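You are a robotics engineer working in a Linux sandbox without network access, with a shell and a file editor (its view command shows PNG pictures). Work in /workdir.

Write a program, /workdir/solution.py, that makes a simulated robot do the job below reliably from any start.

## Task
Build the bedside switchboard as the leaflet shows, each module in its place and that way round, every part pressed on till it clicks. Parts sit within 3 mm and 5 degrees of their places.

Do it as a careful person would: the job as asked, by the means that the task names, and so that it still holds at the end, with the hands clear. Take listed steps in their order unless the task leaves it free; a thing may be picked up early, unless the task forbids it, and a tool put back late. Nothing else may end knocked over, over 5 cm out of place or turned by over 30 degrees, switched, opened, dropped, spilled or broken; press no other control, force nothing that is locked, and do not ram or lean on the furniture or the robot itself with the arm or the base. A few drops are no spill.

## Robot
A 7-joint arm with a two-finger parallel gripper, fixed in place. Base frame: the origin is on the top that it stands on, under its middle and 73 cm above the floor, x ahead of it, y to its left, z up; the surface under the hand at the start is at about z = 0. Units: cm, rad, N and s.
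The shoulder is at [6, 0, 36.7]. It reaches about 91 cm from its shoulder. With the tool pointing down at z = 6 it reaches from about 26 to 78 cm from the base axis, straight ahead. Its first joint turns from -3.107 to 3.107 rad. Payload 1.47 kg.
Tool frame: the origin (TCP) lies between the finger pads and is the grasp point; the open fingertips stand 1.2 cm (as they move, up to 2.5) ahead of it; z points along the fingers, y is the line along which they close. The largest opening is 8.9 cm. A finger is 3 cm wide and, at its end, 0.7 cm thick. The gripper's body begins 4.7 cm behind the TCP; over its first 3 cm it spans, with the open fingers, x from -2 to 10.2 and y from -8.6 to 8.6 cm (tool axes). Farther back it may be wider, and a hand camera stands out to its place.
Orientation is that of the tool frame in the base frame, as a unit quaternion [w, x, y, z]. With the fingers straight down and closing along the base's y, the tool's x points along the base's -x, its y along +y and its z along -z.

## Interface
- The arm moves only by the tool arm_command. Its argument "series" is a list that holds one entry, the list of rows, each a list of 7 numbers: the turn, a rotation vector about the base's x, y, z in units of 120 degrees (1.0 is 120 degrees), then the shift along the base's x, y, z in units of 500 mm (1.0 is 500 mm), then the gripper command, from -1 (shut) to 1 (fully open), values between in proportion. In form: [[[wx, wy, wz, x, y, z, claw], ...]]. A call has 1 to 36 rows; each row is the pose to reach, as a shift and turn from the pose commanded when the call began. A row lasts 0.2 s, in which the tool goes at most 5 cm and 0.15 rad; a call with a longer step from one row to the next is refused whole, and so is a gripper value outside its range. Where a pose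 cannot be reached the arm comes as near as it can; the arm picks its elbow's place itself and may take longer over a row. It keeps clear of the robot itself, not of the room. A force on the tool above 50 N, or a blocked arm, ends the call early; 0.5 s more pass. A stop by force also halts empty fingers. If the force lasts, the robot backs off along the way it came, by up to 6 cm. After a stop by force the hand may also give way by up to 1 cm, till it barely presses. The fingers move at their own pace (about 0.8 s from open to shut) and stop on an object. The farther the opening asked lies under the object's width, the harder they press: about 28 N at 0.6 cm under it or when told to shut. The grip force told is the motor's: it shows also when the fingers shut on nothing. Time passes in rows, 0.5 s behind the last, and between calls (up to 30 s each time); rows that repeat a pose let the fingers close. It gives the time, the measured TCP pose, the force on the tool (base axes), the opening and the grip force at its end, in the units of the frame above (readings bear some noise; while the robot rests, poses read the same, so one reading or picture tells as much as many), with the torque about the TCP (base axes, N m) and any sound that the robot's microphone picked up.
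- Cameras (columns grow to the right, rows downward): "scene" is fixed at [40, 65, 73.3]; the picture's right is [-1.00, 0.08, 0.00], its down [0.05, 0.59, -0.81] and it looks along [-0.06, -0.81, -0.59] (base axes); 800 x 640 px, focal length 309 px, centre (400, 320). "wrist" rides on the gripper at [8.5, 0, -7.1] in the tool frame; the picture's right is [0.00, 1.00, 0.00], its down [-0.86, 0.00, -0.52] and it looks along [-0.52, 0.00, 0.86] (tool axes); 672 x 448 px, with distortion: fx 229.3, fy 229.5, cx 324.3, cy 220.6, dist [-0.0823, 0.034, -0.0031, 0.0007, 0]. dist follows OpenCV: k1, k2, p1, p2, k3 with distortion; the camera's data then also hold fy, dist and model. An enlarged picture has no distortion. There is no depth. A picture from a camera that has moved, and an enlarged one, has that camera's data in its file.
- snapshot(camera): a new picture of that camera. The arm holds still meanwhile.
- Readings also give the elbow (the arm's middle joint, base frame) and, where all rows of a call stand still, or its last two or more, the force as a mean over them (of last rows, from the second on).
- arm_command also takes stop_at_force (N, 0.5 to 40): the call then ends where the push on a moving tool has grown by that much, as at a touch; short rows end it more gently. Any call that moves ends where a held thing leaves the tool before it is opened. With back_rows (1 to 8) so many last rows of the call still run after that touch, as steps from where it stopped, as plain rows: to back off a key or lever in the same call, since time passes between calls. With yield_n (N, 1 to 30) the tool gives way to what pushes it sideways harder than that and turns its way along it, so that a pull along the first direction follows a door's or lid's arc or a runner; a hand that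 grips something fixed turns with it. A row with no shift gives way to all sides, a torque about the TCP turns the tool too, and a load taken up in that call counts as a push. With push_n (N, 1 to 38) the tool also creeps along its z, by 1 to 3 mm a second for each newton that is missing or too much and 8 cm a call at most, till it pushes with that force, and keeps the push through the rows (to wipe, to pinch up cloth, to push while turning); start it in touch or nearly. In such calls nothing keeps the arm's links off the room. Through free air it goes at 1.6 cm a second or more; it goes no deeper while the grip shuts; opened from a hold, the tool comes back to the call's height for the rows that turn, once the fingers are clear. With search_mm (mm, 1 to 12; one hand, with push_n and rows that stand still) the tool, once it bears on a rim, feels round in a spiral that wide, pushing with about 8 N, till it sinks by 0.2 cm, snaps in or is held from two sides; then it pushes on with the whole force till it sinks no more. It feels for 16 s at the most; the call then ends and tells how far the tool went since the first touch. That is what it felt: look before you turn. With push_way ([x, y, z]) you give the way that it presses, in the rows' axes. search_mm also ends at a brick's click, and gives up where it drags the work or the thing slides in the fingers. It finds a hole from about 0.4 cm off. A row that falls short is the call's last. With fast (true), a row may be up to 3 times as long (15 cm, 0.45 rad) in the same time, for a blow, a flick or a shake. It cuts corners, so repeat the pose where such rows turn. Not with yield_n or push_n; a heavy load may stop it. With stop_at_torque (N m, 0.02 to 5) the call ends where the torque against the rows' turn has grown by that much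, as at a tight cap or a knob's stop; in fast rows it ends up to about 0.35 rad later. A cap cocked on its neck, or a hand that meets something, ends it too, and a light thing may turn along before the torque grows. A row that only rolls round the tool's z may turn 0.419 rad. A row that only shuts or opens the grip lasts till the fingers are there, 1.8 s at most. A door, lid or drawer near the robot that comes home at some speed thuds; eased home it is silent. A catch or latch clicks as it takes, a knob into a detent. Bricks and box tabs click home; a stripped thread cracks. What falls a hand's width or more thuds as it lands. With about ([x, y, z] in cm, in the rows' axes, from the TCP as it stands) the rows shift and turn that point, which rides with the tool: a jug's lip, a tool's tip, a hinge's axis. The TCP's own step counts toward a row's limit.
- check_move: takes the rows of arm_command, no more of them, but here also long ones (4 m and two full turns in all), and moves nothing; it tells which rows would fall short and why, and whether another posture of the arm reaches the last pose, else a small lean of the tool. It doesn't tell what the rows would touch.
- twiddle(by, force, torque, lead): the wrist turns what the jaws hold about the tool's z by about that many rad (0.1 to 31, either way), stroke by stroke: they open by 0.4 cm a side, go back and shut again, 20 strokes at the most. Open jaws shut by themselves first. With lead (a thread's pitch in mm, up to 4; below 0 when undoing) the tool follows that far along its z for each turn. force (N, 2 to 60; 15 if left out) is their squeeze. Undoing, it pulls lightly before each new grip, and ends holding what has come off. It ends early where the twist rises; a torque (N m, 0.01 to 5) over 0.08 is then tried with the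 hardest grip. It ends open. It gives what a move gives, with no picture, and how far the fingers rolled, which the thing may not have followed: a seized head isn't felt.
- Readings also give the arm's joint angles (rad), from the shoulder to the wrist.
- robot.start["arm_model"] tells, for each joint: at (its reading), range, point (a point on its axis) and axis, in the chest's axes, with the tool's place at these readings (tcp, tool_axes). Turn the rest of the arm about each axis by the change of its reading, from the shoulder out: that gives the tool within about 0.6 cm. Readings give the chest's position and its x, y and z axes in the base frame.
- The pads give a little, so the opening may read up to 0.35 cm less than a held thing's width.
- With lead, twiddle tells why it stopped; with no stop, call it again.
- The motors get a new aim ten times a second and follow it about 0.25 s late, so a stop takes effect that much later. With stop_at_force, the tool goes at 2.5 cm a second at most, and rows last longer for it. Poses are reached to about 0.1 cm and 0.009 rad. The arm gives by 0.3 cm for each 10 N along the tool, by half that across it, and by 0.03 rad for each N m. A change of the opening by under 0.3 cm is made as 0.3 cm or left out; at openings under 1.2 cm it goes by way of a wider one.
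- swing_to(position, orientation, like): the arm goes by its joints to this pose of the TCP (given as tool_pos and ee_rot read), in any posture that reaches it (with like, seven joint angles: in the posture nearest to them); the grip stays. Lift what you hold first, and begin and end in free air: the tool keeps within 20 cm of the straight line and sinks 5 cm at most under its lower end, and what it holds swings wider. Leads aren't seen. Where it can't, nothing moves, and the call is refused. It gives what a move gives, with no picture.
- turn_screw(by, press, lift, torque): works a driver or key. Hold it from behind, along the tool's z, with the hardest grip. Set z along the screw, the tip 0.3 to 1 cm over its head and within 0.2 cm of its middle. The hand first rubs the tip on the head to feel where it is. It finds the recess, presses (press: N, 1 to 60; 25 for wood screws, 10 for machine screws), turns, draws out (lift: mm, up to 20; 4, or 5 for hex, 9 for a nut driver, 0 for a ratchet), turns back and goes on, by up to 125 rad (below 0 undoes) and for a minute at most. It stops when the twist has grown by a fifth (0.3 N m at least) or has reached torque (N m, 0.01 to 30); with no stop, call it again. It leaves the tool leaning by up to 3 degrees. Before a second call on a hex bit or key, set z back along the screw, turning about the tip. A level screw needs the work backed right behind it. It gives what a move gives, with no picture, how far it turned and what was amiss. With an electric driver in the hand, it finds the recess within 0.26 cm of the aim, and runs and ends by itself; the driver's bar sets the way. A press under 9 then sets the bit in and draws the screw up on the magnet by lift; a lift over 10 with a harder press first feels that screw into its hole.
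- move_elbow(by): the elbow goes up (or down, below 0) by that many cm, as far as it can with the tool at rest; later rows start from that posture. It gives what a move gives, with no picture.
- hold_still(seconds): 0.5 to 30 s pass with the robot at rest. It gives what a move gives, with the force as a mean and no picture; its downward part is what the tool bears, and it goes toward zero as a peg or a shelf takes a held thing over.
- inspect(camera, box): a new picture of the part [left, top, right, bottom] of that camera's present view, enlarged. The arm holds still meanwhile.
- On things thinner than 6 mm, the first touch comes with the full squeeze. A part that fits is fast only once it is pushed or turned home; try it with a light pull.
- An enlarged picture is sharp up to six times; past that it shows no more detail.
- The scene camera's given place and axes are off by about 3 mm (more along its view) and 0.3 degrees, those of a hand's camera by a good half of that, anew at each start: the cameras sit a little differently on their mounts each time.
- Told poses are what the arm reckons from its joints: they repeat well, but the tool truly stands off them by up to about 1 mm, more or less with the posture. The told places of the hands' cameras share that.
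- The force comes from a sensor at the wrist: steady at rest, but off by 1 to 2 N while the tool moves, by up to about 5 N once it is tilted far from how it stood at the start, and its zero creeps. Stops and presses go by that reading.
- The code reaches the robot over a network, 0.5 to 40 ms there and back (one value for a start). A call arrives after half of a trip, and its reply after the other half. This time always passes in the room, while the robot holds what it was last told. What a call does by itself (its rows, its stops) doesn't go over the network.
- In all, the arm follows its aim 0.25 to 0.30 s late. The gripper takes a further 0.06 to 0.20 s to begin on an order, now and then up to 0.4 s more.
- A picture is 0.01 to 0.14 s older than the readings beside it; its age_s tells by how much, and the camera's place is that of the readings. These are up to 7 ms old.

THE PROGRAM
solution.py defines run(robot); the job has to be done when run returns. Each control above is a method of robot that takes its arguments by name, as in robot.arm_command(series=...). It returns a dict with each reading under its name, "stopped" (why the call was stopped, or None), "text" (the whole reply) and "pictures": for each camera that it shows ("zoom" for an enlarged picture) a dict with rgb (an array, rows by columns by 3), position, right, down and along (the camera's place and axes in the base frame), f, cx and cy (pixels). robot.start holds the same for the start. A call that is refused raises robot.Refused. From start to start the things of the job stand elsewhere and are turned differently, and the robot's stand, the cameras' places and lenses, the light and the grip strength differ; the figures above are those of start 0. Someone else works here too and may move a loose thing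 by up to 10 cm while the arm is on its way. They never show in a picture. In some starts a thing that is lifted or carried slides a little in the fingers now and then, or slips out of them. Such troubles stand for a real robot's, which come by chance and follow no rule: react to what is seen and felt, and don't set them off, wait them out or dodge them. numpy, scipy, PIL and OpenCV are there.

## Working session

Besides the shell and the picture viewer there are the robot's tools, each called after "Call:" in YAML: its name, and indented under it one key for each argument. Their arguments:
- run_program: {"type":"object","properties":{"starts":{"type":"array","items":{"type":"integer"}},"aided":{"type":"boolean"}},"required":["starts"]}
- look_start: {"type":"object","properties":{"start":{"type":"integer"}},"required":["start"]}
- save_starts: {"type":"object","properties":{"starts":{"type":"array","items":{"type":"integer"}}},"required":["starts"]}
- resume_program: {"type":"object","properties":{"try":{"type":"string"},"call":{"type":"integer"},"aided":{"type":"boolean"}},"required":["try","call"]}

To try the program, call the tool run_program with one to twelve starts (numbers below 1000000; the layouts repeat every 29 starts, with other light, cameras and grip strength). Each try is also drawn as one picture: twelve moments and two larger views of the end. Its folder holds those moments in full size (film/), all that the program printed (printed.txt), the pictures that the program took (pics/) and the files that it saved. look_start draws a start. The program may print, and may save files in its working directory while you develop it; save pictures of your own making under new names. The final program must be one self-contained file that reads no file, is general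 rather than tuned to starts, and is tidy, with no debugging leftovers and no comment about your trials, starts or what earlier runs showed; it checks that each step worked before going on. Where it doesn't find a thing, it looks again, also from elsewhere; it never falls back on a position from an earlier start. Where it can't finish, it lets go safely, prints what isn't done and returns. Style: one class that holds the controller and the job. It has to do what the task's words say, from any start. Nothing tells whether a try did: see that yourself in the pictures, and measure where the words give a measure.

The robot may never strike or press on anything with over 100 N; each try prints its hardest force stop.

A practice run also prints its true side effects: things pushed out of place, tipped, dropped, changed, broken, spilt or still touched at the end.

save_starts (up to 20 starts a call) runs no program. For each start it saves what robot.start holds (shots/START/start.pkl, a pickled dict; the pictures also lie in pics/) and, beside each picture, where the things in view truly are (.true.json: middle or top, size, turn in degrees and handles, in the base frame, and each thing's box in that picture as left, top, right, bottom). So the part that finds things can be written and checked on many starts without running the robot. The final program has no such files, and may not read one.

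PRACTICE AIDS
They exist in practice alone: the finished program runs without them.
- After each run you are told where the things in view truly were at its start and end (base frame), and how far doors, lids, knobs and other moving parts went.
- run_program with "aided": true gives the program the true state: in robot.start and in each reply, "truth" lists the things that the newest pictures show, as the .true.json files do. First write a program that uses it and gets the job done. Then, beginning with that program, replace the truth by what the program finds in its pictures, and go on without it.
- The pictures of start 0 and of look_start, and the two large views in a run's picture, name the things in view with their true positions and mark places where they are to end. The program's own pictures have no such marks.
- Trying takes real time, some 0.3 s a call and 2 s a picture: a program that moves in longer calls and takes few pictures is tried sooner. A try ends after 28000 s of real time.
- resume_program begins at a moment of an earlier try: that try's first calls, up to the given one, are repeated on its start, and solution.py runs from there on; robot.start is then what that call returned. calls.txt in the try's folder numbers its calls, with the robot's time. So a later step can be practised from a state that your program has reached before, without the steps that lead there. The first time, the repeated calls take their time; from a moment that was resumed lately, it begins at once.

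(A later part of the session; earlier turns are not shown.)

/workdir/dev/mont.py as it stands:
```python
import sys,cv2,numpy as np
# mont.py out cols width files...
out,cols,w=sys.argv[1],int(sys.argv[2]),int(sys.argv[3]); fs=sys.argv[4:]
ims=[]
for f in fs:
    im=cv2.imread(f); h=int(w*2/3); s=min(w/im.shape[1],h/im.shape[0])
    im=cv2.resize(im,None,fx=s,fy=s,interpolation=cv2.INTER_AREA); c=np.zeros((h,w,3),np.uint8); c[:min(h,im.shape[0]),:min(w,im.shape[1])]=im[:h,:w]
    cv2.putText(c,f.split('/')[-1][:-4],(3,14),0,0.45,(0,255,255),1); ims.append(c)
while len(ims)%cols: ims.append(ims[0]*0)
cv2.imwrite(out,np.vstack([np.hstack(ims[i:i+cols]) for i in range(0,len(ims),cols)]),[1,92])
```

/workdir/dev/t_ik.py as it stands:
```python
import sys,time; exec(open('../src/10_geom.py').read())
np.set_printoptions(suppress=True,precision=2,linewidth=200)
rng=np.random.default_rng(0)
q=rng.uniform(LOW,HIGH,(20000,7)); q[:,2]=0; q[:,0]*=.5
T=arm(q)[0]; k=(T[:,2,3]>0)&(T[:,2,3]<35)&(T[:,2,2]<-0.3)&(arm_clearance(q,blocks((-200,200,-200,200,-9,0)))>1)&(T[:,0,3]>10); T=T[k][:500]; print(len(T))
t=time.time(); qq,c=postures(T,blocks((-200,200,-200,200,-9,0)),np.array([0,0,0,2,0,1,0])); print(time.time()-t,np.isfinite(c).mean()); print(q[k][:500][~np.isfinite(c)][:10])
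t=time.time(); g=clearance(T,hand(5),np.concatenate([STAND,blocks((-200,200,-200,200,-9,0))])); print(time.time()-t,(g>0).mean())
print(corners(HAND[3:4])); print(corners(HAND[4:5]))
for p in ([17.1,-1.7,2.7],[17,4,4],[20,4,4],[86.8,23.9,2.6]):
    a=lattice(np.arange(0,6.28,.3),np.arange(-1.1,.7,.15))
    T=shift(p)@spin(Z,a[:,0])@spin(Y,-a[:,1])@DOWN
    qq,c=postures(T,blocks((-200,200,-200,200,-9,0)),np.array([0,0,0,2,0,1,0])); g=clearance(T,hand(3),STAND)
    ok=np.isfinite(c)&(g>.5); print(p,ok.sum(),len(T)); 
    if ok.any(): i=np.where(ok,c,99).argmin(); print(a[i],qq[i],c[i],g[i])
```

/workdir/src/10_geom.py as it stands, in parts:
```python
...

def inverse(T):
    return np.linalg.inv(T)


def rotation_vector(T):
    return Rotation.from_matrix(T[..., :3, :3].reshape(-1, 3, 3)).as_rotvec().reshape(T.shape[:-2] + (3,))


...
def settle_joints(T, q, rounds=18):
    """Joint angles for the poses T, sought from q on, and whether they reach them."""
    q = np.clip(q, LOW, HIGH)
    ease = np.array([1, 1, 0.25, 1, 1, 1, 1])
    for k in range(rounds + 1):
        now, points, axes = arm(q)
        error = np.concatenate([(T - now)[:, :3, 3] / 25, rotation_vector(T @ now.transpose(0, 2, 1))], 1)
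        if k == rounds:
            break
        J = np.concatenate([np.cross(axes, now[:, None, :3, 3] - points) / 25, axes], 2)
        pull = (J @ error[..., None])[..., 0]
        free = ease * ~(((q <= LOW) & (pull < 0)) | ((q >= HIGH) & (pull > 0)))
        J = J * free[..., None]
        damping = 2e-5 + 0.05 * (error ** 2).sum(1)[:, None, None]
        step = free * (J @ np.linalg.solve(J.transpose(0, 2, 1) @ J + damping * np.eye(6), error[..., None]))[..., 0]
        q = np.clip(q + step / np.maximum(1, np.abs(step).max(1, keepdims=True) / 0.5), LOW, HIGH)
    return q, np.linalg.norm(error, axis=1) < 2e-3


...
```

```bash
cd /workdir; cat dev/exp_lib.py; cat dev/meas.py; cat summ.py; ls runs dev
```

```text
import numpy as np, pickle
from scipy.spatial.transform import Rotation as Rot
def rot(v): return Rot.from_rotvec(v).as_matrix()
def rlog(R): return Rot.from_matrix(R).as_rotvec()
def qmat(q): return Rot.from_quat([q[1],q[2],q[3],q[0]]).as_matrix()
def matq(R):
    q=Rot.from_matrix(R).as_quat(); return [float(q[3]),float(q[0]),float(q[1]),float(q[2])]
DOWN=np.diag([-1.,1,-1])
def down(yaw,pitch=0.):
    # yaw: heading in which the camera looks; pitch>0: fingers point forward (camera low)
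    return rot([0,0,yaw])@rot([0,-pitch,0])@DOWN
class B:
    def __init__(s,robot):
        s.r=robot; s.g=1.; s.take(robot.start); s.n=0
    def take(s,d):
        s.d=d
        if 'tool_pos' in d:
            s.p=np.array(d['tool_pos']); s.R=qmat(d['ee_rot']); s.q=np.array(d['joint angles'])
        return d
    def go(s,p=None,R=None,g=None,step=4.,rstep=0.13,hold=0,**kw):
        p=s.p if p is None else np.array(p,float); R=s.R if R is None else R
        if g is not None: s.g=g
        while True:
            dp=p-s.p; w=rlog(R@s.R.T)
            k=min(1,45/max(1e-9,np.abs(dp).max()),2.0/max(1e-9,np.abs(w).max()))
            n=int(max(1,np.ceil(np.linalg.norm(dp*k)/step),np.ceil(np.linalg.norm(w*k)/rstep)))
            if n>36-hold: k*=(36-hold)/n; n=36-hold
            rows=[[*map(float,w*k*min(i,n)/n/np.radians(120)),*map(float,dp*k*min(i,n)/n/50),float(s.g)] for i in range(1,n+1+hold)]
            d=s.take(s.r.arm_command(series=[rows],**kw))
            if k==1 or d['stopped'] or np.linalg.norm(p-s.p)>np.linalg.norm(dp)+1e-3: return d
    def zoom(s,P,half,cam='wrist'):
        c=s.snap(cam)
        v=np.array(P)-c['position']; z=v@c['along']
        x,y=v@c['right']/z,v@c['down']/z
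        if cam=='wrist':
            r2=x*x+y*y; k=1+c['dist'][0]*r2+c['dist'][1]*r2*r2; x*=k;y*=k
        u,w=c['f']*x+c['cx'],c['f']*y+c['cy']; h=c['f']*half/z
        H,W=c['rgb'].shape[:2]
        hw=h*W/H
        box=[max(0,u-hw),max(0,w-h),min(W,u+hw),min(H,w+h)]
        return s.r.inspect(camera=cam,box=[int(b) for b in box])['pictures']['zoom']
    def snap(s,cam='wrist'):
        return s.r.snapshot(camera=cam)['pictures'][cam]
    def look(s,P,dist,yaw,elev=np.pi/2):
        # camera optical axis through P
        R=down(yaw,np.pi/2-elev-0.5425)
        al=R@np.array([-0.5164,0,0.8564])
        return s.go(np.array(P)-al*dist-R@np.array([8.5,0,-7.1]),R)
LINKS=np.array([[6,0,36.7],[0,0,0],[0,0,29.3],[5.25,0,0],[-7.75,0,34.25],[0,0,0],[-7.6,0,9.7],[0,0,15.]])
QLO=np.array([-3.054,-2.024,-3.054,-0.052,-3.054,-1.658,-3.054]); QHI=np.array([3.054,2.059,3.054,3.159,3.054,3.106,3.054])
def fk(q):
    q=np.atleast_2d(q); n=len(q); R=np.tile(np.eye(3),(n,1,1)); p=np.zeros((n,3)); P=[];A=[]
    for i in range(7):
        p=p+R@LINKS[i]; c,s=np.cos(q[:,i])[:,None],np.sin(q[:,i])[:,None]
        x,y,z=R[:,:,0],R[:,:,1],R[:,:,2]
        P.append(p); A.append(y if i%2 else z)
        R=np.stack([c*x-s*z,y,s*x+c*z] if i%2 else [c*x+s*y,c*y-s*x,z],2)
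    return p+R@LINKS[7],R*[-1,-1,1],np.stack(P,1),np.stack(A,1)
def ik(p,R,q,it=60):
    q=np.atleast_2d(np.array(q,float)).copy()
    for k in range(it):
        t,T,P,A=fk(q)
        e=np.concatenate([(p-t)/30,Rot.from_matrix(R@T.transpose(0,2,1)).as_rotvec()],1)
        J=np.concatenate([np.cross(A,t[:,None]-P)/30,A],2).transpose(0,2,1)
        J[:,:,2]=0
        dq=(J.transpose(0,2,1)@np.linalg.solve(J@J.transpose(0,2,1)+1e-3*np.eye(6),e[...,None]))[...,0]
        q+=dq/np.maximum(1,np.abs(dq).max(1,keepdims=True)/0.4)
    q[:,6]=(q[:,6]+np.pi)%(2*np.pi)-np.pi
    return q,np.linalg.norm(e,axis=1)
def seed(p): return np.array([np.arctan2(p[1],p[0]-6),0.3,0,1.8,0,1.0,0])
def swing(b,p,R):
    q,e=ik(np.array(p),R,seed(p))
    d=b.take(b.r.swing_to(position=[float(x) for x in p],orientation=matq(R),like=[float(x) for x in q[0]]))
    print('swing want',np.round(q[0],2),'got',b.q,'err',np.round(b.p-p,2),'t',d['time'])
    return d
CAM=np.array([8.5,0,-7.1]); AL=np.array([-0.5164,0,0.8564]); DN=np.array([-0.8564,0,-0.5164])
def view(b,P,dist,yaw,elev,half,off=0.2):
    P=np.array(P,float)
    R=down(yaw,np.pi/2-elev-0.5425+off)
    ray=R@(AL*np.cos(off)-DN*np.sin(off))
    p=P-ray*dist-R@CAM
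    q,e=ik(p,R,seed(p))
    if e[0]>0.01 or (q[0]<QLO).any() or (q[0]>QHI).any(): print('skip',P,yaw); return
    try: b.take(b.r.swing_to(position=[float(x) for x in p],orientation=matq(R),like=[float(x) for x in q[0]]))
    except b.r.Refused as ex: print('refused',ex); return
    return zoomat(b,P,half)
def zoomat(b,P,half):
    v=b.R.T@(P-b.p)-CAM; z=v@AL; x,y=v[1]/z,v@DN/z
    c=dict(f=229.3,cx=324.3,cy=220.6,dist=[-0.0823,0.034])
    r2=x*x+y*y; k=1+c['dist'][0]*r2+c['dist'][1]*r2*r2; x*=k;y*=k
    u,w=c['f']*x+c['cx'],c['f']*y+c['cy']; h=c['f']*half/z; hw=h*1.5
    return b.r.inspect(camera='wrist',box=[int(t) for t in [max(0,u-hw),max(0,w-h),min(672,u+hw),min(448,w+h)]])['pictures']['zoom']
import time
class A(B):
    def sync(s): s.ap=s.p.copy(); s.aR=s.R.copy()
    def mv(s,p=None,R=None,g=None,step=4.,hold=0,**kw):
        p=s.ap if p is None else np.array(p,float); R=s.aR if R is None else R
        if g is not None: s.g=g
        dp=p-s.ap; w=rlog(R@s.aR.T)
        n=int(max(1,np.ceil(np.linalg.norm(dp)/step),np.ceil(np.linalg.norm(w)/0.14)))
        rows=[[*map(float,w*min(i,n)/n/np.radians(120)),*map(float,dp*min(i,n)/n/50),float(s.g)] for i in range(1,n+1+hold)]
        d=s.take(s.r.arm_command(series=[rows],**kw))
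        if 'yield_n' in kw or 'push_n' in kw: s.sync()
        elif d['stopped']:
            if "row's line" in d['text']:
                k=(s.p-s.ap)@dp/(dp@dp); s.ap=s.ap+k*dp; s.aR=rot(k*w)@s.aR
            else: s.sync()
        else: s.ap=p; s.aR=R
        return d
import numpy as np,cv2,pickle
from scipy.spatial.transform import Rotation as Rot
from scipy.optimize import least_squares
np.set_printoptions(suppress=True,precision=3,linewidth=200)
def rot(v): return Rot.from_rotvec(v).as_matrix()
def proj(c,P,cal=np.zeros(6)):
    M=np.array([c['right'],c['down'],c['along']]); v=((P-c['position'])@M.T-cal[:3])@rot(cal[3:]*0.01)
    return v[...,:2]/v[...,2:]*c['f']+[c['cx'],c['cy']]
def loop(pts,z): 
    p=[(*a,z) for a in pts]; return [(p[i],p[(i+1)%len(p)]) for i in range(len(p))]
def rect(x0,x1,y0,y1,z): return loop([(x0,y0),(x1,y0),(x1,y1),(x0,y1)],z)
def posts(x0,x1,y0,y1,z0,z1): return [((x,y,z0),(x,y,z1)) for x in(x0,x1) for y in(y0,y1)]
def box(x0,x1,y0,y1,z0,z1): return rect(x0,x1,y0,y1,z0)+rect(x0,x1,y0,y1,z1)+posts(x0,x1,y0,y1,z0,z1)
def hidden(P,o,B):
    B=np.array(B).reshape(-1,3,2); d=(o-P)[:,None]; d=np.where(abs(d)<1e-9,1e-9,d)
    a=(B[:,:,0]+.01-P[:,None])/d; b=(B[:,:,1]-.01-P[:,None])/d
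    t0=np.minimum(a,b).max(2); t1=np.maximum(a,b).min(2)
    return ((t1>np.maximum(t0,0))).any(1)
def fit(objs,x0,ranges,tag,calfree=True):
    # objs: list of (pics, fn(x)->(edges,boxes,R,t)); x[:6] = camera calibration
    x=np.array(x0,float)
    def pts(fn,x,idx,fr):
        E,B,R,t=fn(x); E=np.array(E,float); return E[idx,0]+(E[idx,1]-E[idx,0])*fr[:,None],E[idx,1]-E[idx,0],B,R,t
    for rg in ranges:
        M=[]
        for pics,fn in objs:
            E=np.array(fn(x)[0],float); L=np.linalg.norm(E[:,1]-E[:,0],axis=1); n=np.clip((L/0.25).astype(int),2,20)
            idx=np.repeat(np.arange(len(E)),n); fr=np.concatenate([(np.arange(k)+1)/(k+1) for k in n])
            P,D,B,R,t=pts(fn,x,idx,fr)
            for c in pics:
                vis=~hidden(P,R.T@(c['position']-t),B)
                u=proj(c,P@R.T+t,x[:6]); T=proj(c,(P+D*1e-3)@R.T+t,x[:6])-u; T/=np.linalg.norm(T,axis=1,keepdims=True); N=T[:,::-1]*[1,-1]
                vis&=(u>8).all(1)&(u<[664,440]).all(1)
                k=max(2,int(rg*c['f']/np.linalg.norm(c['position']-t))); s=np.arange(-k-1,k+2)
                I=cv2.GaussianBlur(np.log(c['rgb'].astype(np.float32)+12),(0,0),0.9)
                pr=sum(cv2.remap(I,(u[:,None]+N[:,None]*s[:,None]+T[:,None]*j-0.5).astype(np.float32),None,cv2.INTER_LINEAR) for j in(-3,-1.5,0,1.5,3))/5
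                g=np.linalg.norm(pr[:,2:]-pr[:,:-2],axis=2); j=(g[:,1:-1]*np.exp(-(s[2:-2]/k)**2)).argmax(1)+1; r=np.arange(len(g))
                a,b,cc=g[r,j-1],g[r,j],g[r,j+1]; vis&=(b>0.06)&(b>=a)&(b>=cc)
                off=s[1:-1][j]+0.5*(a-cc)/np.minimum(a-2*b+cc,-1e-6)
                M.append((c,fn,idx[vis],fr[vis],(u+N*off[:,None])[vis],N[vis]))
        def res(y):
            o=[]
            for c,fn,i,f,U,N in M:
                P,D,B,R,t=pts(fn,y,i,f); o.append(((proj(c,P@R.T+t,y[:6])-U)*N).sum(1))
            return np.concatenate(o+[(y-x0)*1.0,y[:6]*(5 if calfree else 1e3)])
        x=least_squares(res,x,loss='cauchy',f_scale=max(0.7,rg*8),max_nfev=8).x
    print(tag,'median px',np.median(abs(res(x))))
    k=0
    for c,fn,i,f,U,N in M:
        im=c['rgb'][:,:,::-1].copy(); im=(255*(im/255)**0.7).astype(np.uint8)
        E=np.array(fn(x)[0],float); idx=np.repeat(np.arange(len(E)),20); fr=np.tile(np.linspace(0,1,20),len(E)); P,D,B,R,t=pts(fn,x,idx,fr)
        for u in proj(c,(P@R.T+t)[~hidden(P,R.T@(c['position']-t),B)],x[:6]): cv2.circle(im,(int(u[0]*8-4),int(u[1]*8-4)),8,(0,255,0),-1,16,3)
        cv2.imwrite(f'/tmp/{tag}{k:02d}.png',im); k+=1
    return x
import json,glob,pickle,numpy as np,sys
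for s in map(int,sys.argv[1:]):
    t=json.load(open(f'/workdir/shots/{s}/pics/000_scene.true.json'))['things']
    d=pickle.load(open(f'shots/{s}/start.pkl','rb'))
    c=[x for x in t if x['name']=='surface case']
    if not c or 'size' not in c[0]:
        print('---',s,'nocase',t[-2:]); 
        c=dict([x for x in t if x['name']=='cover plate'][0]); a=np.radians(c['yaw']); c['centre']=list(np.array(c['centre'])+[-27*np.cos(a)-3*np.sin(a),-27*np.sin(a)+3*np.cos(a),0])
    else: c=c[0]
    a=np.radians(c['yaw']); R=np.array([[np.cos(a),np.sin(a)],[-np.sin(a),np.cos(a)]])
    print('---',s,'case',np.round(c['centre'],1),c['yaw'],'tool',d['tool_pos'],'cam',d['pictures']['scene']['position'], d['pictures']['scene']['f'], len(t))
    o=[]
    for x in t:
        if x is c: continue
        if 'size' not in x: print('   NOSIZE',x); continue
        p=R@(np.array(x['centre'][:2])-c['centre'][:2])
        o.append('%s(%.0f,%.0f,%.1f|r%.0f|y%.0f t%d)'%(x['name'][:3],p[0],p[1],x['centre'][2],np.hypot(*x['centre'][:2]),(x['yaw']-c['yaw']+180)%360-180,x['tilt']))
    print('  ',' '.join(o))
dev:
base0.py
exp_head.py
exp_lib.py
kin0.py
look0.py
m1.py
m2.py
m3.py
meas.py
mont.py
t_ik.py

runs:
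002_start1
003_start1
004_start1
005_start1
006_start2
007_start2
008_start2
009_start2
010_start2
011_start10
011_start3
011_start4
011_start5
011_start6
011_start7
```

View /workdir/start0/pics/000_scene.png

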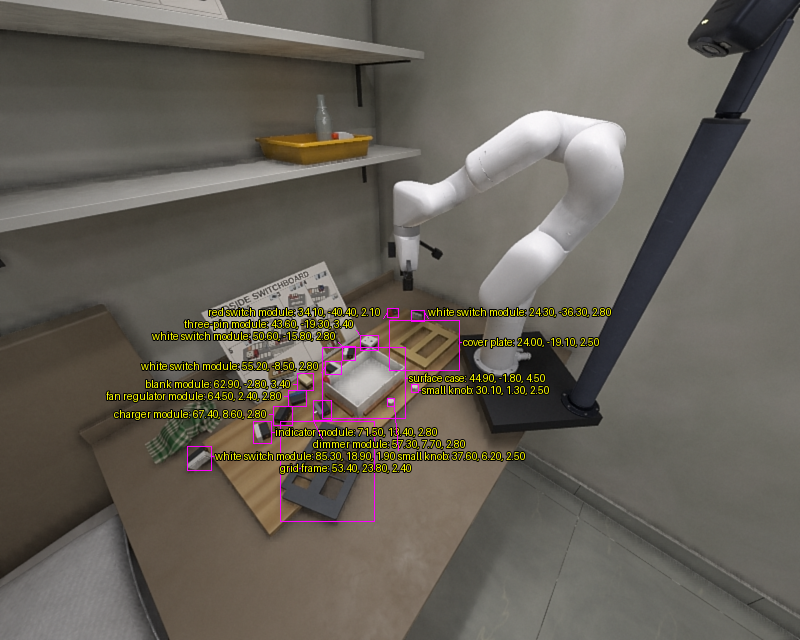

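View /workdir/start0/pics/000_wrist.png

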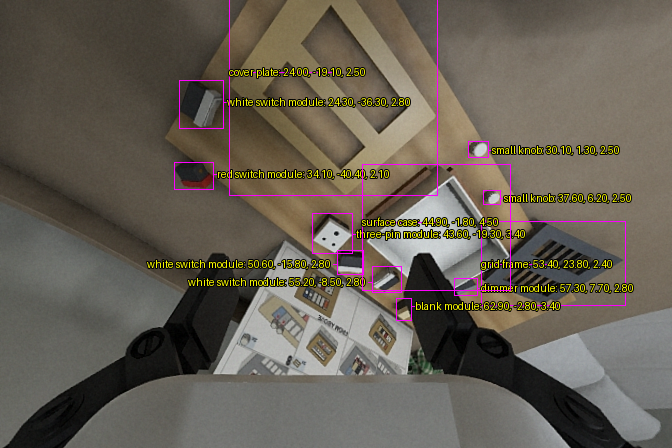

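```bash
cd /workdir; python3 - <<'E'
import re
p='src/10_geom.py'; s=open(p).read()
s=s.replace("rotation_vector(T @ now.transpose(0, 2, 1))","rotation_vector(T @ inverse(now))")
s=s.replace('''def inverse(T):
    return np.linalg.inv(T)
''','''def inverse(T):
    back = np.zeros_like(T)
    back[..., :3, :3] = np.swapaxes(T[..., :3, :3], -1, -2)
    back[..., :3, 3] = -(T[..., None, :3, 3] @ T[..., :3, :3])[..., 0, :]
    back[..., 3, 3] = 1
    return back
''')
open(p,'w').write(s)
E
cd dev; python3 t_ik.py; cd ..; python3 summ.py 0 1 2 3 4 5 6 7 8 9 10 11 12 13 14 15 16 17 18 19 | cut -c1-700
```

```text
500
0.05839729309082031 0.992
[[-0.4  -0.09  0.    2.92  1.86  0.02 -2.54]
 [-1.25 -0.03  0.    2.71  2.74 -0.02  1.03]
 [ 0.2   1.06  0.    1.44  0.09 -0.14  1.03]
 [ 0.53  0.85  0.    1.27 -0.83 -0.09 -2.9 ]]
0.005940675735473633 0.874
[[ 11.33  -1.6   -8.89]
 [  9.78  -1.6   -6.33]
 [  8.76  -1.6  -10.44]
 [  7.22  -1.6   -7.87]
 [ 11.33   1.6   -8.89]
 [  9.78   1.6   -6.33]
 [  8.76   1.6  -10.44]
 [  7.22   1.6   -7.87]]
[[ 11.01  -0.7   -9.32]
 [  9.87  -0.7   -7.44]
 [  3.73  -0.7  -13.71]
 [  2.59  -0.7  -11.83]
 [ 11.01   0.7   -9.32]
 [  9.87   0.7   -7.44]
 [  3.73   0.7  -13.71]
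 [  2.59   0.7  -11.83]]
[17.1, -1.7, 2.7] 26 252
[3.   0.55] [-0.15  0.33  0.    2.94 -0.01  0.42  0.  ] 0.9830556145031526 2.4585262884044967
[17, 4, 4] 25 252
[3.6  0.55] [ 0.38  0.26  0.    2.95 -0.08  0.49  0.01] 1.021900813671237 0.7052516592781073
[20, 4, 4] 67 252
[3.3  0.55] [ 0.24  0.29 -0.    2.86  0.08  0.55 -0.  ] 0.6337277894668873 3.0
[86.8, 23.9, 2.6] 0 252
--- 0 case [44.9 -1.8  4.5] -135.0 tool [30.74, -20.75, 27.45] cam [40.  65.  73.3] 309.1 16
   gri(-24,-12,2.4|r58|y21 t0) ind(-30,8,2.8|r73|y-18 t87) whi(-43,14,1.9|r87|y172 t92) whi(6,14,2.8|r53|y-52 t87) whi(39,10,2.8|r44|y9 t87) whi(-3,12,2.8|r56|y-177 t87) dim(-15,2,2.8|r58|y-14 t87) fan(-17,11,2.8|r65|y-116 t87) thr(13,11,3.4|r48|y-171 t0) red(35,20,2.1|r53|y84 t102) cha(-23,9,2.8|r68|y123 t87) bla(-12,13,3.4|r63|y0 t0) cov(27,-3,2.5|r31|y0 t0) sma(-0,-11,2.5|r38|y-19 t0) sma(8,-13,2.5|r30|y-177 t0)
--- 1 case [48.4  1.8  4.5] -135.0 tool [46.26, 2.21, 34.07] cam [22.  50.  57.3] 307.7 16
   gri(-28,-12,2.4|r66|y-19 t0) ind(-29,15,2.8|r80|y-25 t87) whi(-35,9,2.8|r82|y90 t87) whi(10,12,2.8|r52|y-56 t87) whi(39,22,1.8|r55|y107 t180) whi(-8,14,2.8|r64|y-3 t87) dim(-0,14,3.9|r59|y0 t0) fan(-17,9,2.8|r67|y23 t87) thr(22,10,3.4|r45|y162 t0) red(45,12,1.1|r46|y82 t87) cha(-23,11,2.8|r73|y134 t87) bla(-13,16,2.8|r69|y0 t87) cov(27,-2,2.5|r32|y0 t0) sma(-6,-11,2.5|r47|y161 t0) sma(11,-12,2.5|r32|y-18 t0)
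--- 2 case [33.  15.5  4.5] -90.0 tool [27.13, 39.4, 28.85] cam [40.   65.   57.31] 376.4 16
   gri(-36,-3,2.4|r60|y82 t0) ind(-44,14,1.8|r76|y-150 t180) whi(-30,17,2.8|r67|y6 t87) whi(7,13,2.8|r46|y96 t87) whi(28,12,2.8|r47|y-66 t87) whi(-8,12,2.8|r51|y176 t87) dim(-18,0,2.8|r47|y-32 t87) fan(-17,15,2.8|r58|y-129 t87) thr(19,14,3.4|r47|y14 t0) red(39,19,2.5|r57|y94 t70) cha(-24,14,3.4|r61|y0 t0) bla(-12,14,3.4|r54|y0 t0) cov(27,-3,2.5|r33|y0 t0) sma(-9,-11,2.5|r33|y17 t0) sma(10,-15,0.8|r18|y162 t0)
--- 3 nocase [{'name': 'small knob', 'centre': [19.9, 12.7, 2.5], 'size': [1.9, 1.9, 1.5], 'yaw': 78.0, 'tilt': 0, 'foot_top_z': [1.7, 3.2], 'box': [413, 298, 425, 312]}, {'name': 'green cloth', 'centre': [59.4, 46.4, 1.9], 'corners': [[55.6, 39.7, 0.1], [63.6, 38.5, 1.7], [63.1, 56.3, 0.1], [54.3, 56.1, 0.1]], 'top_z': 6.5, 'own_corners': [[61.7, 46.2, 0.1], [62.9, 38.2, 3.1], [53.4, 43.7, 0.2], [63.1, 56.3, 0.1]], 'lies_open': 0.22, 'box': [66, 438, 179, 597]}]
--- 3 case [33.5  5.5  2.5] -90.0 tool [44.23, 29.94, 28.35] cam [22.   50.   57.31] 365.8 16
   NOSIZE {'name': 'green cloth', 'centre': [59.4, 46.4, 1.9], 'corners': [[55.6, 39.7, 0.1], [63.6, 38.5, 1.7], [63.1, 56.3, 0.1], [54.3, 56.1, 0.1]], 'top_z': 6.5, 'own_corners': [[61.7, 46.2, 0.1], [62.9, 38.2, 3.1], [53.4, 43.7, 0.2], [63.1, 56.3, 0.1]], 'lies_open': 0.22, 'box': [66, 438, 179, 597]}
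   gri(-28,-11,2.4|r41|y-80 t0) ind(-42,12,2.1|r66|y176 t83) whi(-44,4,1.8|r62|y156 t0) whi(16,9,2.8|r44|y28 t87) whi(26,9,2.8|r48|y53 t87) whi(-7,12,2.8|r47|y34 t87) dim(0,13,3.9|r47|y0 t0) fan(-13,-0,2.8|r38|y167 t87) thr(5,15,3.4|r48|y-180 t0) red(37,10,2.8|r53|y26 t87) cha(-30,16,2.8|r60|y-177 t87) bla(-21,7,2.8|r48|y133 t87) cov(27,-3,2.5|r37|y0 t0) sma(7,-16,0.9|r17|y2 t90) sma(-7,-14,2.5|r24|y168 t0)
--- 4 nocase [{'name': 'small knob', 'centre': [29.1, 7.3, 2.5], 'size': [1.9, 1.9, 1.5], 'yaw': 144.0, 'tilt': 0, 'foot_top_z': [1.7, 3.2], 'box': [432, 336, 441, 346]}, {'name': 'switchboard leaflet', 'centre': [59.8, -22.7, 13.3], 'size': [42.0, 19.3, 26.5], 'yaw': -134.0, 'tilt': 0, 'foot_top_z': [0.0, 26.5], 'box': [185, 141, 388, 325]}]
--- 4 case [38.2 -2.1  2.5] -135.0 tool [45.34, -9.44, 30.04] cam [40.  50.  73.3] 365.2 16
   gri(-31,-11,2.4|r59|y83 t0) ind(-43,6,1.9|r77|y173 t88) whi(-31,11,2.8|r69|y-156 t87) whi(14,12,2.8|r42|y-117 t87) whi(44,1,1.8|r35|y11 t180) whi(-6,13,3.5|r52|y0 t0) dim(7,12,2.8|r45|y-20 t87) fan(-20,12,2.8|r61|y89 t87) thr(21,13,3.4|r42|y0 t0) red(35,9,2.8|r39|y144 t87) cha(-26,16,2.8|r68|y-176 t87) bla(-13,3,2.8|r50|y-26 t87) cov(27,-3,2.5|r26|y0 t0) sma(-14,-13,2.5|r43|y-161 t0) sma(-0,-13,2.5|r30|y-81 t0) swi(-1,30,13.3|r64|y1 t0)
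--- 5 case [ 35.5 -33.    4.5] 180.0 tool [33.44, -23.88, 33.67] cam [  5.   -50.    73.31] 306.0 16
   gri(-28,-7,2.4|r69|y-90 t0) ind(-24,16,2.8|r78|y22 t87) whi(-40,8,2.8|r86|y122 t87) whi(12,14,3.5|r52|y0 t0) whi(44,17,1.1|r51|y-91 t87) whi(16,11,2.8|r48|y-179 t87) dim(-16,-4,2.8|r59|y-106 t87) fan(-18,8,2.8|r67|y36 t87) thr(22,14,3.4|r49|y0 t0) red(30,14,2.8|r47|y99 t87) cha(-13,-11,2.8|r53|y-175 t87) bla(2,14,2.8|r57|y-122 t87) cov(27,-2,2.5|r32|y0 t0) sma(3,-21,0.9|r35|y167 t87) sma(2,-10,2.5|r41|y-6 t0)
--- 6 case [44.9 -1.8  4.5] -135.0 tool [35.69, -18.71, 30.51] cam [40.   65.   73.31] 338.6 16
   gri(-31,-8,2.4|r66|y107 t0) ind(-17,-7,2.8|r55|y167 t87) whi(-28,20,2.1|r78|y95 t107) whi(14,11,2.8|r47|y-56 t87) whi(32,20,2.1|r53|y90 t67) whi(-5,14,2.8|r59|y107 t87) dim(6,12,2.8|r52|y176 t87) fan(-20,9,2.8|r65|y74 t87) thr(21,13,3.4|r47|y0 t0) red(44,14,1.1|r49|y55 t87) cha(-40,13,2.8|r85|y-180 t85) bla(-13,15,2.8|r65|y54 t87) cov(27,-3,2.5|r31|y0 t0) sma(-17,-15,0.8|r51|y-175 t0) sma(9,-13,2.5|r30|y-83 t0)
--- 7 case [ 33.  -14.5   4.5] -90.0 tool [33.53, -23.64, 26.69] cam [22.  65.  73.3] 342.0 16
   gri(-35,-7,2.4|r33|y-118 t0) ind(-33,10,2.8|r47|y56 t87) whi(-43,17,2.0|r57|y-180 t98) whi(15,14,2.8|r55|y68 t87) whi(43,6,2.1|r69|y6 t102) whi(-21,16,2.8|r49|y151 t87) dim(6,12,2.8|r50|y142 t87) fan(-16,9,2.8|r42|y83 t87) thr(22,13,3.4|r59|y0 t0) red(47,16,1.1|r79|y-172 t87) cha(-19,-16,2.0|r17|y-97 t97) bla(-4,13,2.8|r47|y-167 t87) cov(27,-3,2.5|r52|y0 t0) sma(-8,-12,2.5|r22|y-77 t0) sma(9,-13,2.5|r31|y39 t0)
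--- 8 case [40.7  6.   4.5] -45.0 tool [33.06, 13.3, 32.67] cam [ 5.  65.  73.3] 324.8 16
   gri(-34,2,2.4|r36|y-180 t0) ind(-39,13,2.8|r48|y122 t87) whi(-39,19,1.9|r54|y90 t136) whi(12,14,3.5|r59|y0 t0) whi(43,13,1.1|r82|y-18 t87) whi(-7,13,2.8|r49|y-62 t87) dim(-19,14,2.8|r47|y115 t87) fan(5,12,2.8|r54|y-42 t87) thr(21,10,3.4|r63|y-89 t0) red(35,10,2.8|r73|y146 t87) cha(-24,13,3.4|r46|y0 t0) bla(-12,13,3.4|r48|y0 t0) cov(27,-2,2.5|r60|y0 t0) sma(-12,-10,2.5|r26|y8 t0) sma(2,-13,2.5|r34|y144 t0)
--- 9 case [40.7  6.   4.5] -45.0 tool [43.81, 10.12, 34.88] cam [ 5.  50.  73.3] 369.6 16
   gri(-39,-3,2.4|r33|y17 t0) ind(-42,11,2.3|r47|y-175 t107) whi(-37,17,2.8|r51|y-155 t87) whi(5,15,2.8|r57|y-141 t87) whi(43,12,2.1|r81|y0 t73) whi(-6,14,3.5|r50|y0 t0) dim(-14,7,2.8|r41|y-150 t87) fan(-18,14,3.9|r47|y0 t0) thr(21,10,3.4|r62|y-14 t0) red(33,21,1.8|r79|y108 t180) cha(-24,13,3.4|r46|y0 t0) bla(-12,13,3.4|r48|y0 t0) cov(27,-2,2.5|r60|y0 t0) sma(-19,-15,0.9|r18|y-170 t87) sma(3,-13,2.5|r34|y48 t0)
--- 10 case [48.4  1.8  4.5] -135.0 tool [44.23, 13.76, 31.77] cam [22.  50.  57.3] 325.2 16
   gri(-31,-8,2.4|r71|y35 t0) ind(-35,9,2.8|r82|y-101 t87) whi(-31,15,2.8|r83|y57 t87) whi(16,16,2.8|r53|y162 t87) whi(29,10,2.8|r43|y-143 t87) whi(-16,-1,2.8|r60|y171 t87) dim(6,15,2.8|r56|y-15 t87) fan(-15,14,2.8|r69|y-175 t87) thr(21,14,3.4|r49|y0 t0) red(43,17,1.7|r50|y-21 t124) cha(-42,8,2.2|r88|y-175 t109) bla(-14,7,2.8|r64|y-173 t87) cov(27,-2,2.5|r32|y0 t0) sma(-10,-11,2.5|r50|y-40 t0) sma(7,-13,2.5|r35|y88 t0)
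--- 11 nocase [{'name': 'small knob', 'centre': [17.7, 10.8, 0.8], 'size': [1.9, 1.9, 1.5], 'yaw': 143.0, 'tilt': 0, 'foot_top_z': [0.0, 1.5], 'box': [518, 385, 530, 397]}, {'name': 'switchboard leaflet', 'centre': [62.9, 13.5, 13.3], 'size': [42.0, 19.3, 26.5], 'yaw': -90.0, 'tilt': 0, 'foot_top_z': [0.0, 26.5], 'box': [286, 157, 469, 332]}]
--- 11 case [33.5 15.5  2.5] -90.0 tool [45.42, -9.03, 32.24] cam [ 5.  50.  57.3] 313.2 16
   gri(-24,-9,2.4|r46|y-65 t0) ind(-42,16,2.3|r76|y176 t60) whi(-44,9,1.1|r73|y-102 t87) whi(12,14,2.8|r48|y-62 t87) whi(37,14,2.8|r52|y-98 t87) whi(5,14,2.8|r49|y-148 t87) dim(-7,12,2.8|r50|y29 t87) fan(-15,7,2.8|r50|y-65 t87) thr(20,9,3.4|r43|y-76 t0) red(45,11,1.1|r54|y-97 t87) cha(-26,15,2.8|r64|y-143 t87) bla(-12,13,3.4|r54|y0 t0) cov(27,-3,2.5|r33|y0 t0) sma(-7,-13,2.5|r30|y-9 t0) sma(5,-16,0.8|r21|y-127 t0) swi(2,29,13.3|r64|y0 t0)
--- 12 case [44.9 -1.8  4.5] -135.0 tool [41.85, -16.72, 34.47] cam [40.  50.  57.3] 326.1 16
   gri(-30,-8,2.4|r65|y143 t0) ind(-25,13,2.8|r72|y-7 t87) whi(-14,-12,2.8|r49|y-161 t87) whi(15,16,2.8|r51|y-75 t87) whi(42,5,2.2|r39|y-5 t104) whi(-6,14,3.5|r59|y0 t0) dim(-14,-3,2.8|r53|y163 t87) fan(6,13,2.8|r52|y-180 t87) thr(21,13,3.4|r47|y0 t0) red(37,19,2.1|r53|y90 t113) cha(-45,14,1.7|r89|y-173 t0) bla(-17,14,2.8|r67|y144 t87) cov(27,-3,2.5|r31|y0 t0) sma(4,-19,0.8|r30|y-123 t180) sma(-7,-10,2.5|r44|y-177 t0)
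--- 13 case [ 33.  -14.5   4.5] -90.0 tool [37.82, 10.22, 36.6] cam [  5.   -50.    73.31] 315.5 16
   gri(-28,1,2.4|r37|y171 t0) ind(-30,24,1.1|r59|y-96 t87) whi(-44,7,1.1|r50|y138 t87) whi(12,14,3.5|r54|y0 t0) whi(32,20,2.0|r71|y90 t69) whi(-21,16,2.8|r49|y71 t87) dim(5,15,2.8|r52|y125 t87) fan(-2,12,2.8|r47|y-169 t87) thr(21,10,3.4|r56|y37 t0) red(39,20,2.1|r75|y90 t68) cha(-46,16,1.7|r59|y178 t0) bla(-14,1,2.8|r34|y-161 t87) cov(27,-3,2.5|r52|y0 t0) sma(-19,-13,2.5|r21|y-28 t0) sma(5,-15,0.8|r26|y122 t0)
--- 14 nocase [{'name': 'small knob', 'centre': [29.2, 9.3, 2.5], 'size': [1.9, 1.9, 1.5], 'yaw': -108.0, 'tilt': 0, 'foot_top_z': [1.7, 3.2], 'box': [365, 309, 374, 319]}, {'name': 'switchboard leaflet', 'centre': [65.4, -16.2, 13.3], 'size': [42.0, 19.3, 26.5], 'yaw': -136.0, 'tilt': 0, 'foot_top_z': [0.0, 26.5], 'box': [48, 144, 290, 354]}]
--- 14 case [45.2  5.   2.5] -135.0 tool [45.53, -8.4, 29.87] cam [40.  65.  73.3] 380.3 16
   gri(-30,-8,2.4|r69|y-63 t0) ind(-38,9,2.8|r82|y-179 t87) whi(-43,16,2.1|r90|y173 t96) whi(8,12,2.8|r49|y-58 t87) whi(30,11,2.8|r40|y-74 t87) whi(-22,8,2.8|r68|y-68 t87) dim(-6,14,2.8|r59|y5 t87) fan(-15,4,2.8|r59|y-176 t87) thr(20,10,3.4|r41|y-63 t0) red(34,17,2.8|r45|y-48 t87) cha(-28,14,2.8|r76|y-123 t87) bla(-15,13,2.8|r66|y135 t87) cov(27,-3,2.5|r27|y0 t0) sma(2,-13,2.5|r37|y-84 t0) sma(8,-14,2.5|r31|y27 t0) swi(1,29,13.3|r67|y-1 t0)
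--- 15 case [44.9  5.3  4.5] -135.0 tool [46.25, 1.97, 29.29] cam [40.  65.  57.3] 321.0 16
   gri(-29,-11,2.4|r67|y120 t0) ind(-39,10,2.8|r84|y24 t87) whi(-17,16,2.8|r69|y-93 t87) whi(15,12,2.8|r45|y-126 t87) whi(45,13,1.1|r42|y-35 t87) whi(-6,12,2.8|r57|y171 t87) dim(9,11,2.8|r47|y76 t87) fan(-20,9,2.8|r67|y-59 t87) thr(22,14,3.4|r44|y0 t0) red(37,17,2.8|r45|y-149 t87) cha(-28,22,1.7|r81|y75 t180) bla(-12,14,3.4|r63|y0 t0) cov(27,-3,2.5|r27|y0 t0) sma(0,-10,2.5|r40|y160 t0) sma(5,-14,2.5|r33|y13 t0)
--- 16 case [ 30.5 -33.    4.5] 180.0 tool [45.33, -9.4, 29.29] cam [  5.  -50.   73.3] 301.3 16
   gri(-27,-8,2.4|r63|y-74 t0) ind(-31,8,2.8|r74|y-69 t87) whi(-25,13,2.8|r72|y-75 t87) whi(12,14,3.5|r50|y0 t0) whi(25,20,2.1|r53|y96 t103) whi(7,15,2.8|r53|y88 t87) dim(-4,14,2.8|r58|y-67 t87) fan(-18,9,2.8|r64|y133 t87) thr(19,13,3.4|r47|y-114 t0) red(31,12,2.8|r45|y149 t87) cha(-43,6,2.0|r83|y-162 t83) bla(-12,13,3.4|r63|y0 t0) cov(27,-2,2.5|r31|y0 t0) sma(8,-17,0.9|r28|y122 t87) sma(-9,-18,0.8|r43|y1 t180)
--- 17 nocase [{'name': 'small knob', 'centre': [20.8, -11.9, 2.5], 'size': [1.9, 1.9, 1.5], 'yaw': -145.0, 'tilt': 0, 'foot_top_z': [1.7, 3.2], 'box': [348, 275, 355, 283]}, {'name': 'switchboard leaflet', 'centre': [63.1, -15.4, 13.3], 'size': [42.0, 19.3, 26.5], 'yaw': -90.0, 'tilt': 0, 'foot_top_z': [0.0, 26.5], 'box': [97, 185, 244, 375]}]
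--- 17 case [ 33.5 -14.5   2.5] -90.0 tool [45.53, -8.36, 32.47] cam [22.  50.  73.3] 299.4 16
   gri(-37,-5,2.4|r36|y83 t0) ind(-40,10,2.8|r50|y80 t87) whi(-28,10,2.8|r45|y-21 t87) whi(12,13,3.5|r54|y0 t0) whi(45,18,1.1|r79|y44 t87) whi(7,12,2.8|r50|y-47 t87) dim(0,13,3.9|r49|y0 t0) fan(-16,3,2.8|r37|y63 t87) thr(19,9,3.4|r55|y-139 t0) red(32,19,2.1|r70|y96 t84) cha(-43,16,2.1|r57|y-180 t79) bla(-12,13,3.4|r47|y0 t0) cov(27,-3,2.5|r52|y0 t0) sma(8,-14,2.5|r29|y45 t0) sma(-3,-13,2.5|r24|y-55 t0) swi(1,30,13.3|r65|y0 t0)
--- 18 case [41.4 -5.3  4.5] -135.0 tool [45.67, -7.63, 36.36] cam [ 22.  -50.   73.3] 365.5 16
   gri(-30,-11,2.4|r60|y17 t0) ind(-44,15,1.9|r84|y-157 t84) whi(-44,6,1.1|r80|y51 t87) whi(7,13,2.8|r50|y-123 t87) whi(44,13,1.1|r50|y-97 t87) whi(-6,14,3.5|r56|y0 t0) dim(-1,12,2.8|r52|y-78 t87) fan(-18,13,3.9|r64|y0 t0) thr(19,10,3.4|r44|y-158 t0) red(29,13,2.8|r46|y-88 t87) cha(-14,-11,2.8|r46|y-157 t87) bla(-14,1,2.8|r52|y179 t87) cov(27,-3,2.5|r31|y0 t0) sma(-23,8,2.5|r63|y-50 t0) sma(5,-16,0.9|r27|y-6 t87)
--- 19 nocase [{'name': 'small knob', 'centre': [21.1, 7.9, 2.5], 'size': [1.9, 1.9, 1.5], 'yaw': -127.0, 'tilt': 0, 'foot_top_z': [1.7, 3.2], 'box': [383, 268, 390, 276]}, {'name': 'switchboard leaflet', 'centre': [62.0, 15.5, 13.3], 'size': [42.0, 19.3, 26.5], 'yaw': -90.0, 'tilt': 0, 'foot_top_z': [0.0, 26.5], 'box': [73, 172, 286, 385]}]
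--- 19 case [33.5 15.5  2.5] -90.0 tool [46.2, -2.33, 29.22] cam [22.   65.   57.31] 268.1 16
   gri(-26,-8,2.4|r48|y20 t0) ind(-34,16,2.8|r70|y-3 t87) whi(-30,9,2.8|r62|y46 t87) whi(12,13,3.5|r47|y0 t0) whi(44,8,1.1|r51|y-41 t87) whi(-6,11,2.8|r49|y98 t87) dim(2,15,2.8|r51|y124 t87) fan(-14,14,2.8|r56|y-11 t87) thr(20,12,3.4|r46|y-109 t0) red(40,19,1.9|r58|y79 t133) cha(-42,11,2.1|r73|y-174 t92) bla(-18,6,2.8|r52|y75 t87) cov(27,-3,2.5|r33|y0 t0) sma(-7,-14,2.5|r30|y-120 t0) sma(8,-12,2.5|r23|y-37 t0) swi(0,28,13.3|r64|y0 t0)
```

```bash
cd /workdir; python3 - <<'E'
import pickle,cv2,numpy as np
g=pickle.load(open('runs/006_start2/geo.pkl','rb'))
print([(i,x[0]) for i,x in enumerate(g)])
ims=[cv2.resize(x[2]['rgb'][:,:,::-1],(240,160),interpolation=cv2.INTER_AREA) for x in g]
while len(ims)%6: ims.append(ims[0]*0)
cv2.imwrite('/tmp/a.jpg',np.vstack([np.hstack(ims[i:i+6]) for i in range(0,len(ims),6)]))
print({k:v for k,v in g[0][2].items() if k!='rgb'})
E
ls runs/002_start1/pics runs/003_start1/pics | head -60
```

```text
[(0, 'surface case'), (1, 'surface case'), (2, 'surface case'), (3, 'surface case'), (4, 'surface case'), (5, 'grid frame'), (6, 'grid frame'), (7, 'grid frame'), (8, 'grid frame'), (9, 'grid frame'), (10, 'cover plate'), (11, 'cover plate'), (12, 'cover plate'), (13, 'cover plate'), (14, 'cover plate'), (15, 'white switch module'), (16, 'white switch module'), (17, 'white switch module'), (18, 'white switch module'), (19, 'dimmer module'), (20, 'dimmer module'), (21, 'dimmer module'), (22, 'dimmer module'), (23, 'three-pin module'), (24, 'three-pin module'), (25, 'three-pin module'), (26, 'three-pin module'), (27, 'indicator module'), (28, 'indicator module'), (29, 'indicator module'), (30, 'indicator module'), (31, 'charger module'), (32, 'charger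 module'), (33, 'charger module'), (34, 'charger module'), (35, 'fan regulator module'), (36, 'fan regulator module'), (37, 'fan regulator module'), (38, 'fan regulator module'), (39, 'small knob'), (40, 'small knob'), (41, 'small knob'), (42, 'small knob')]
runs/002_start1/pics:
000_scene.json
000_scene.png
000_wrist.json
000_wrist.png

runs/003_start1/pics:
000_scene.json
000_scene.png
000_wrist.json
000_wrist.png
001_zoom.json
001_zoom.png
002_zoom.json
002_zoom.png
003_zoom.json
003_zoom.png
004_zoom.json
004_zoom.png
005_zoom.json
005_zoom.png
006_zoom.json
006_zoom.png
007_zoom.json
007_zoom.png
008_zoom.json
008_zoom.png
009_zoom.json
009_zoom.pngTraceback (most recent call last):
  File "<stdin>", line 4, in <module>
TypeError: 'NoneType' object is not subscriptable
```

View /tmp/a.jpg

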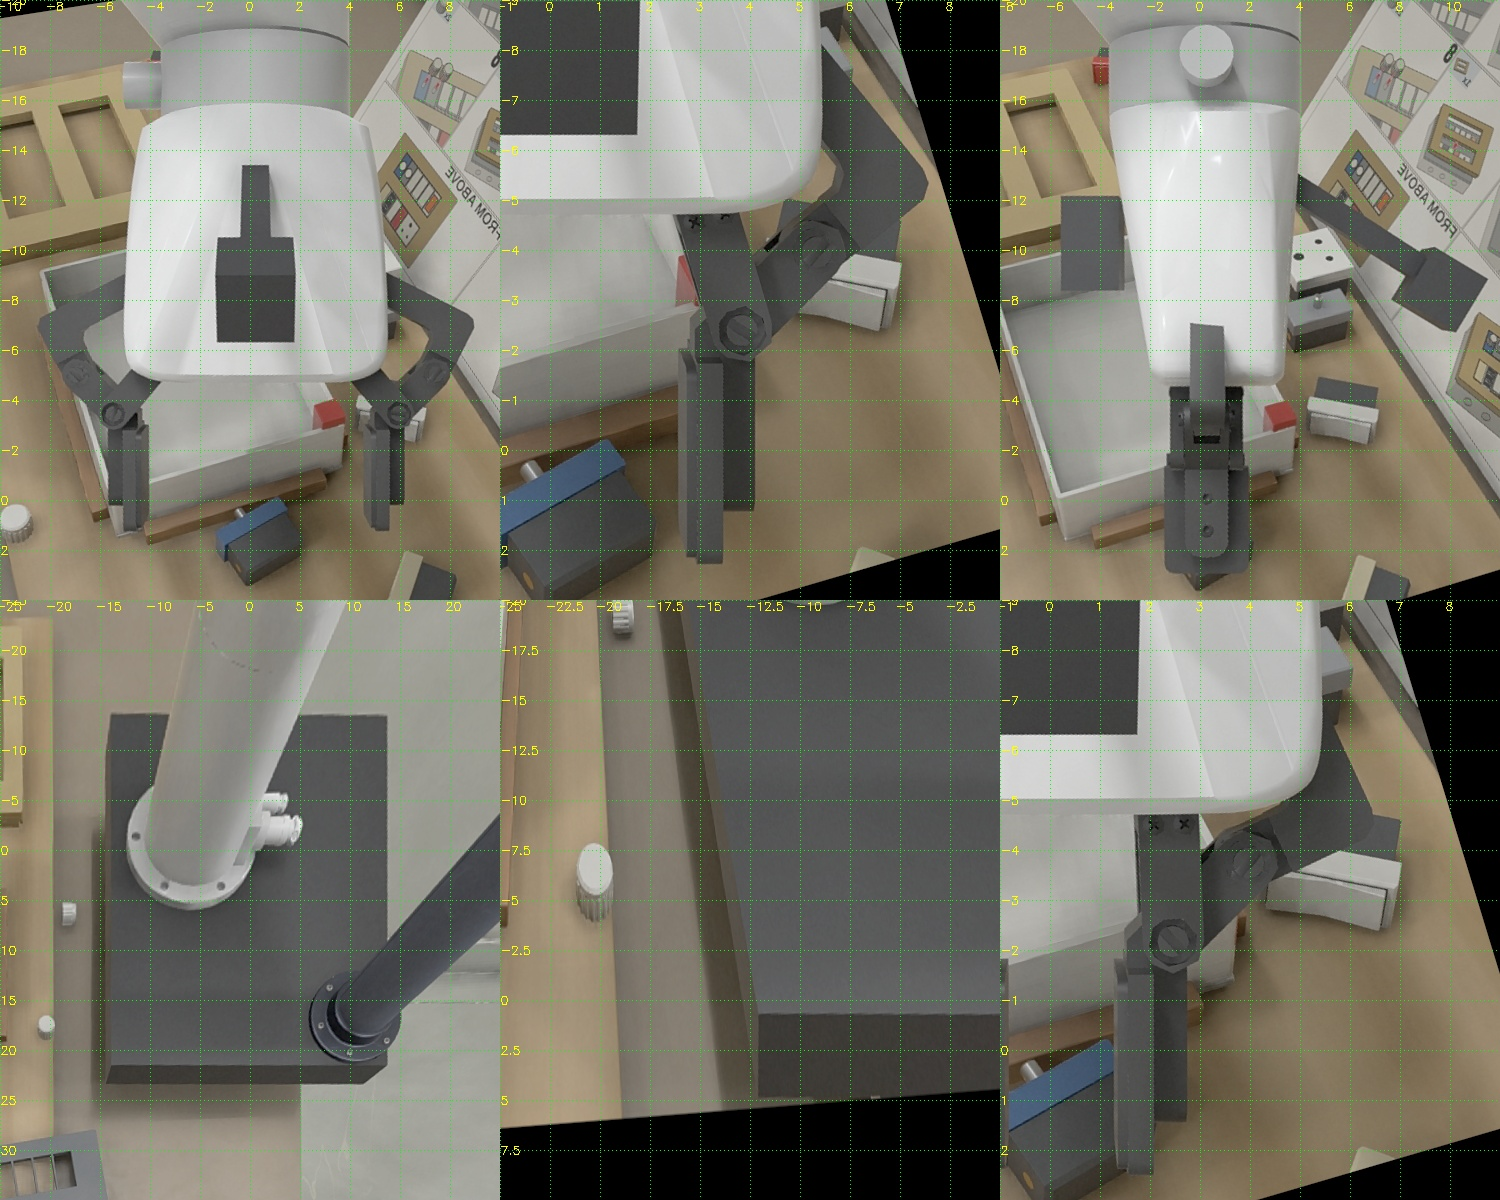

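```bash
cd /workdir; python3 - <<'E'
import pickle,cv2,numpy as np
g=[x for x in pickle.load(open('runs/006_start2/geo.pkl','rb')) if x[2] is not None]
ims=[cv2.resize(x[2]['rgb'][:,:,::-1],(240,160),interpolation=cv2.INTER_AREA) for x in g]
while len(ims)%6: ims.append(ims[0]*0)
cv2.imwrite('/tmp/b.jpg',np.vstack([np.hstack(ims[i:i+6]) for i in range(0,len(ims),6)]))
print({k:v for k,v in g[0][2].items() if k!='rgb'})
E
python3 dev/mont.py /tmp/c.jpg 3 500 runs/003_start1/pics/00[1-9]_zoom.png
```

```text
{'position': array([44.73, -0.54, 29.45]), 'right': array([-0.8089, -0.5879,  0.003 ]), 'down': array([-0.3752,  0.5201,  0.7672]), 'along': array([-0.4527,  0.6195, -0.6414]), 'f': 561.5, 'cx': 337.3, 'cy': 343.3, 'age_s': 0.022}
```

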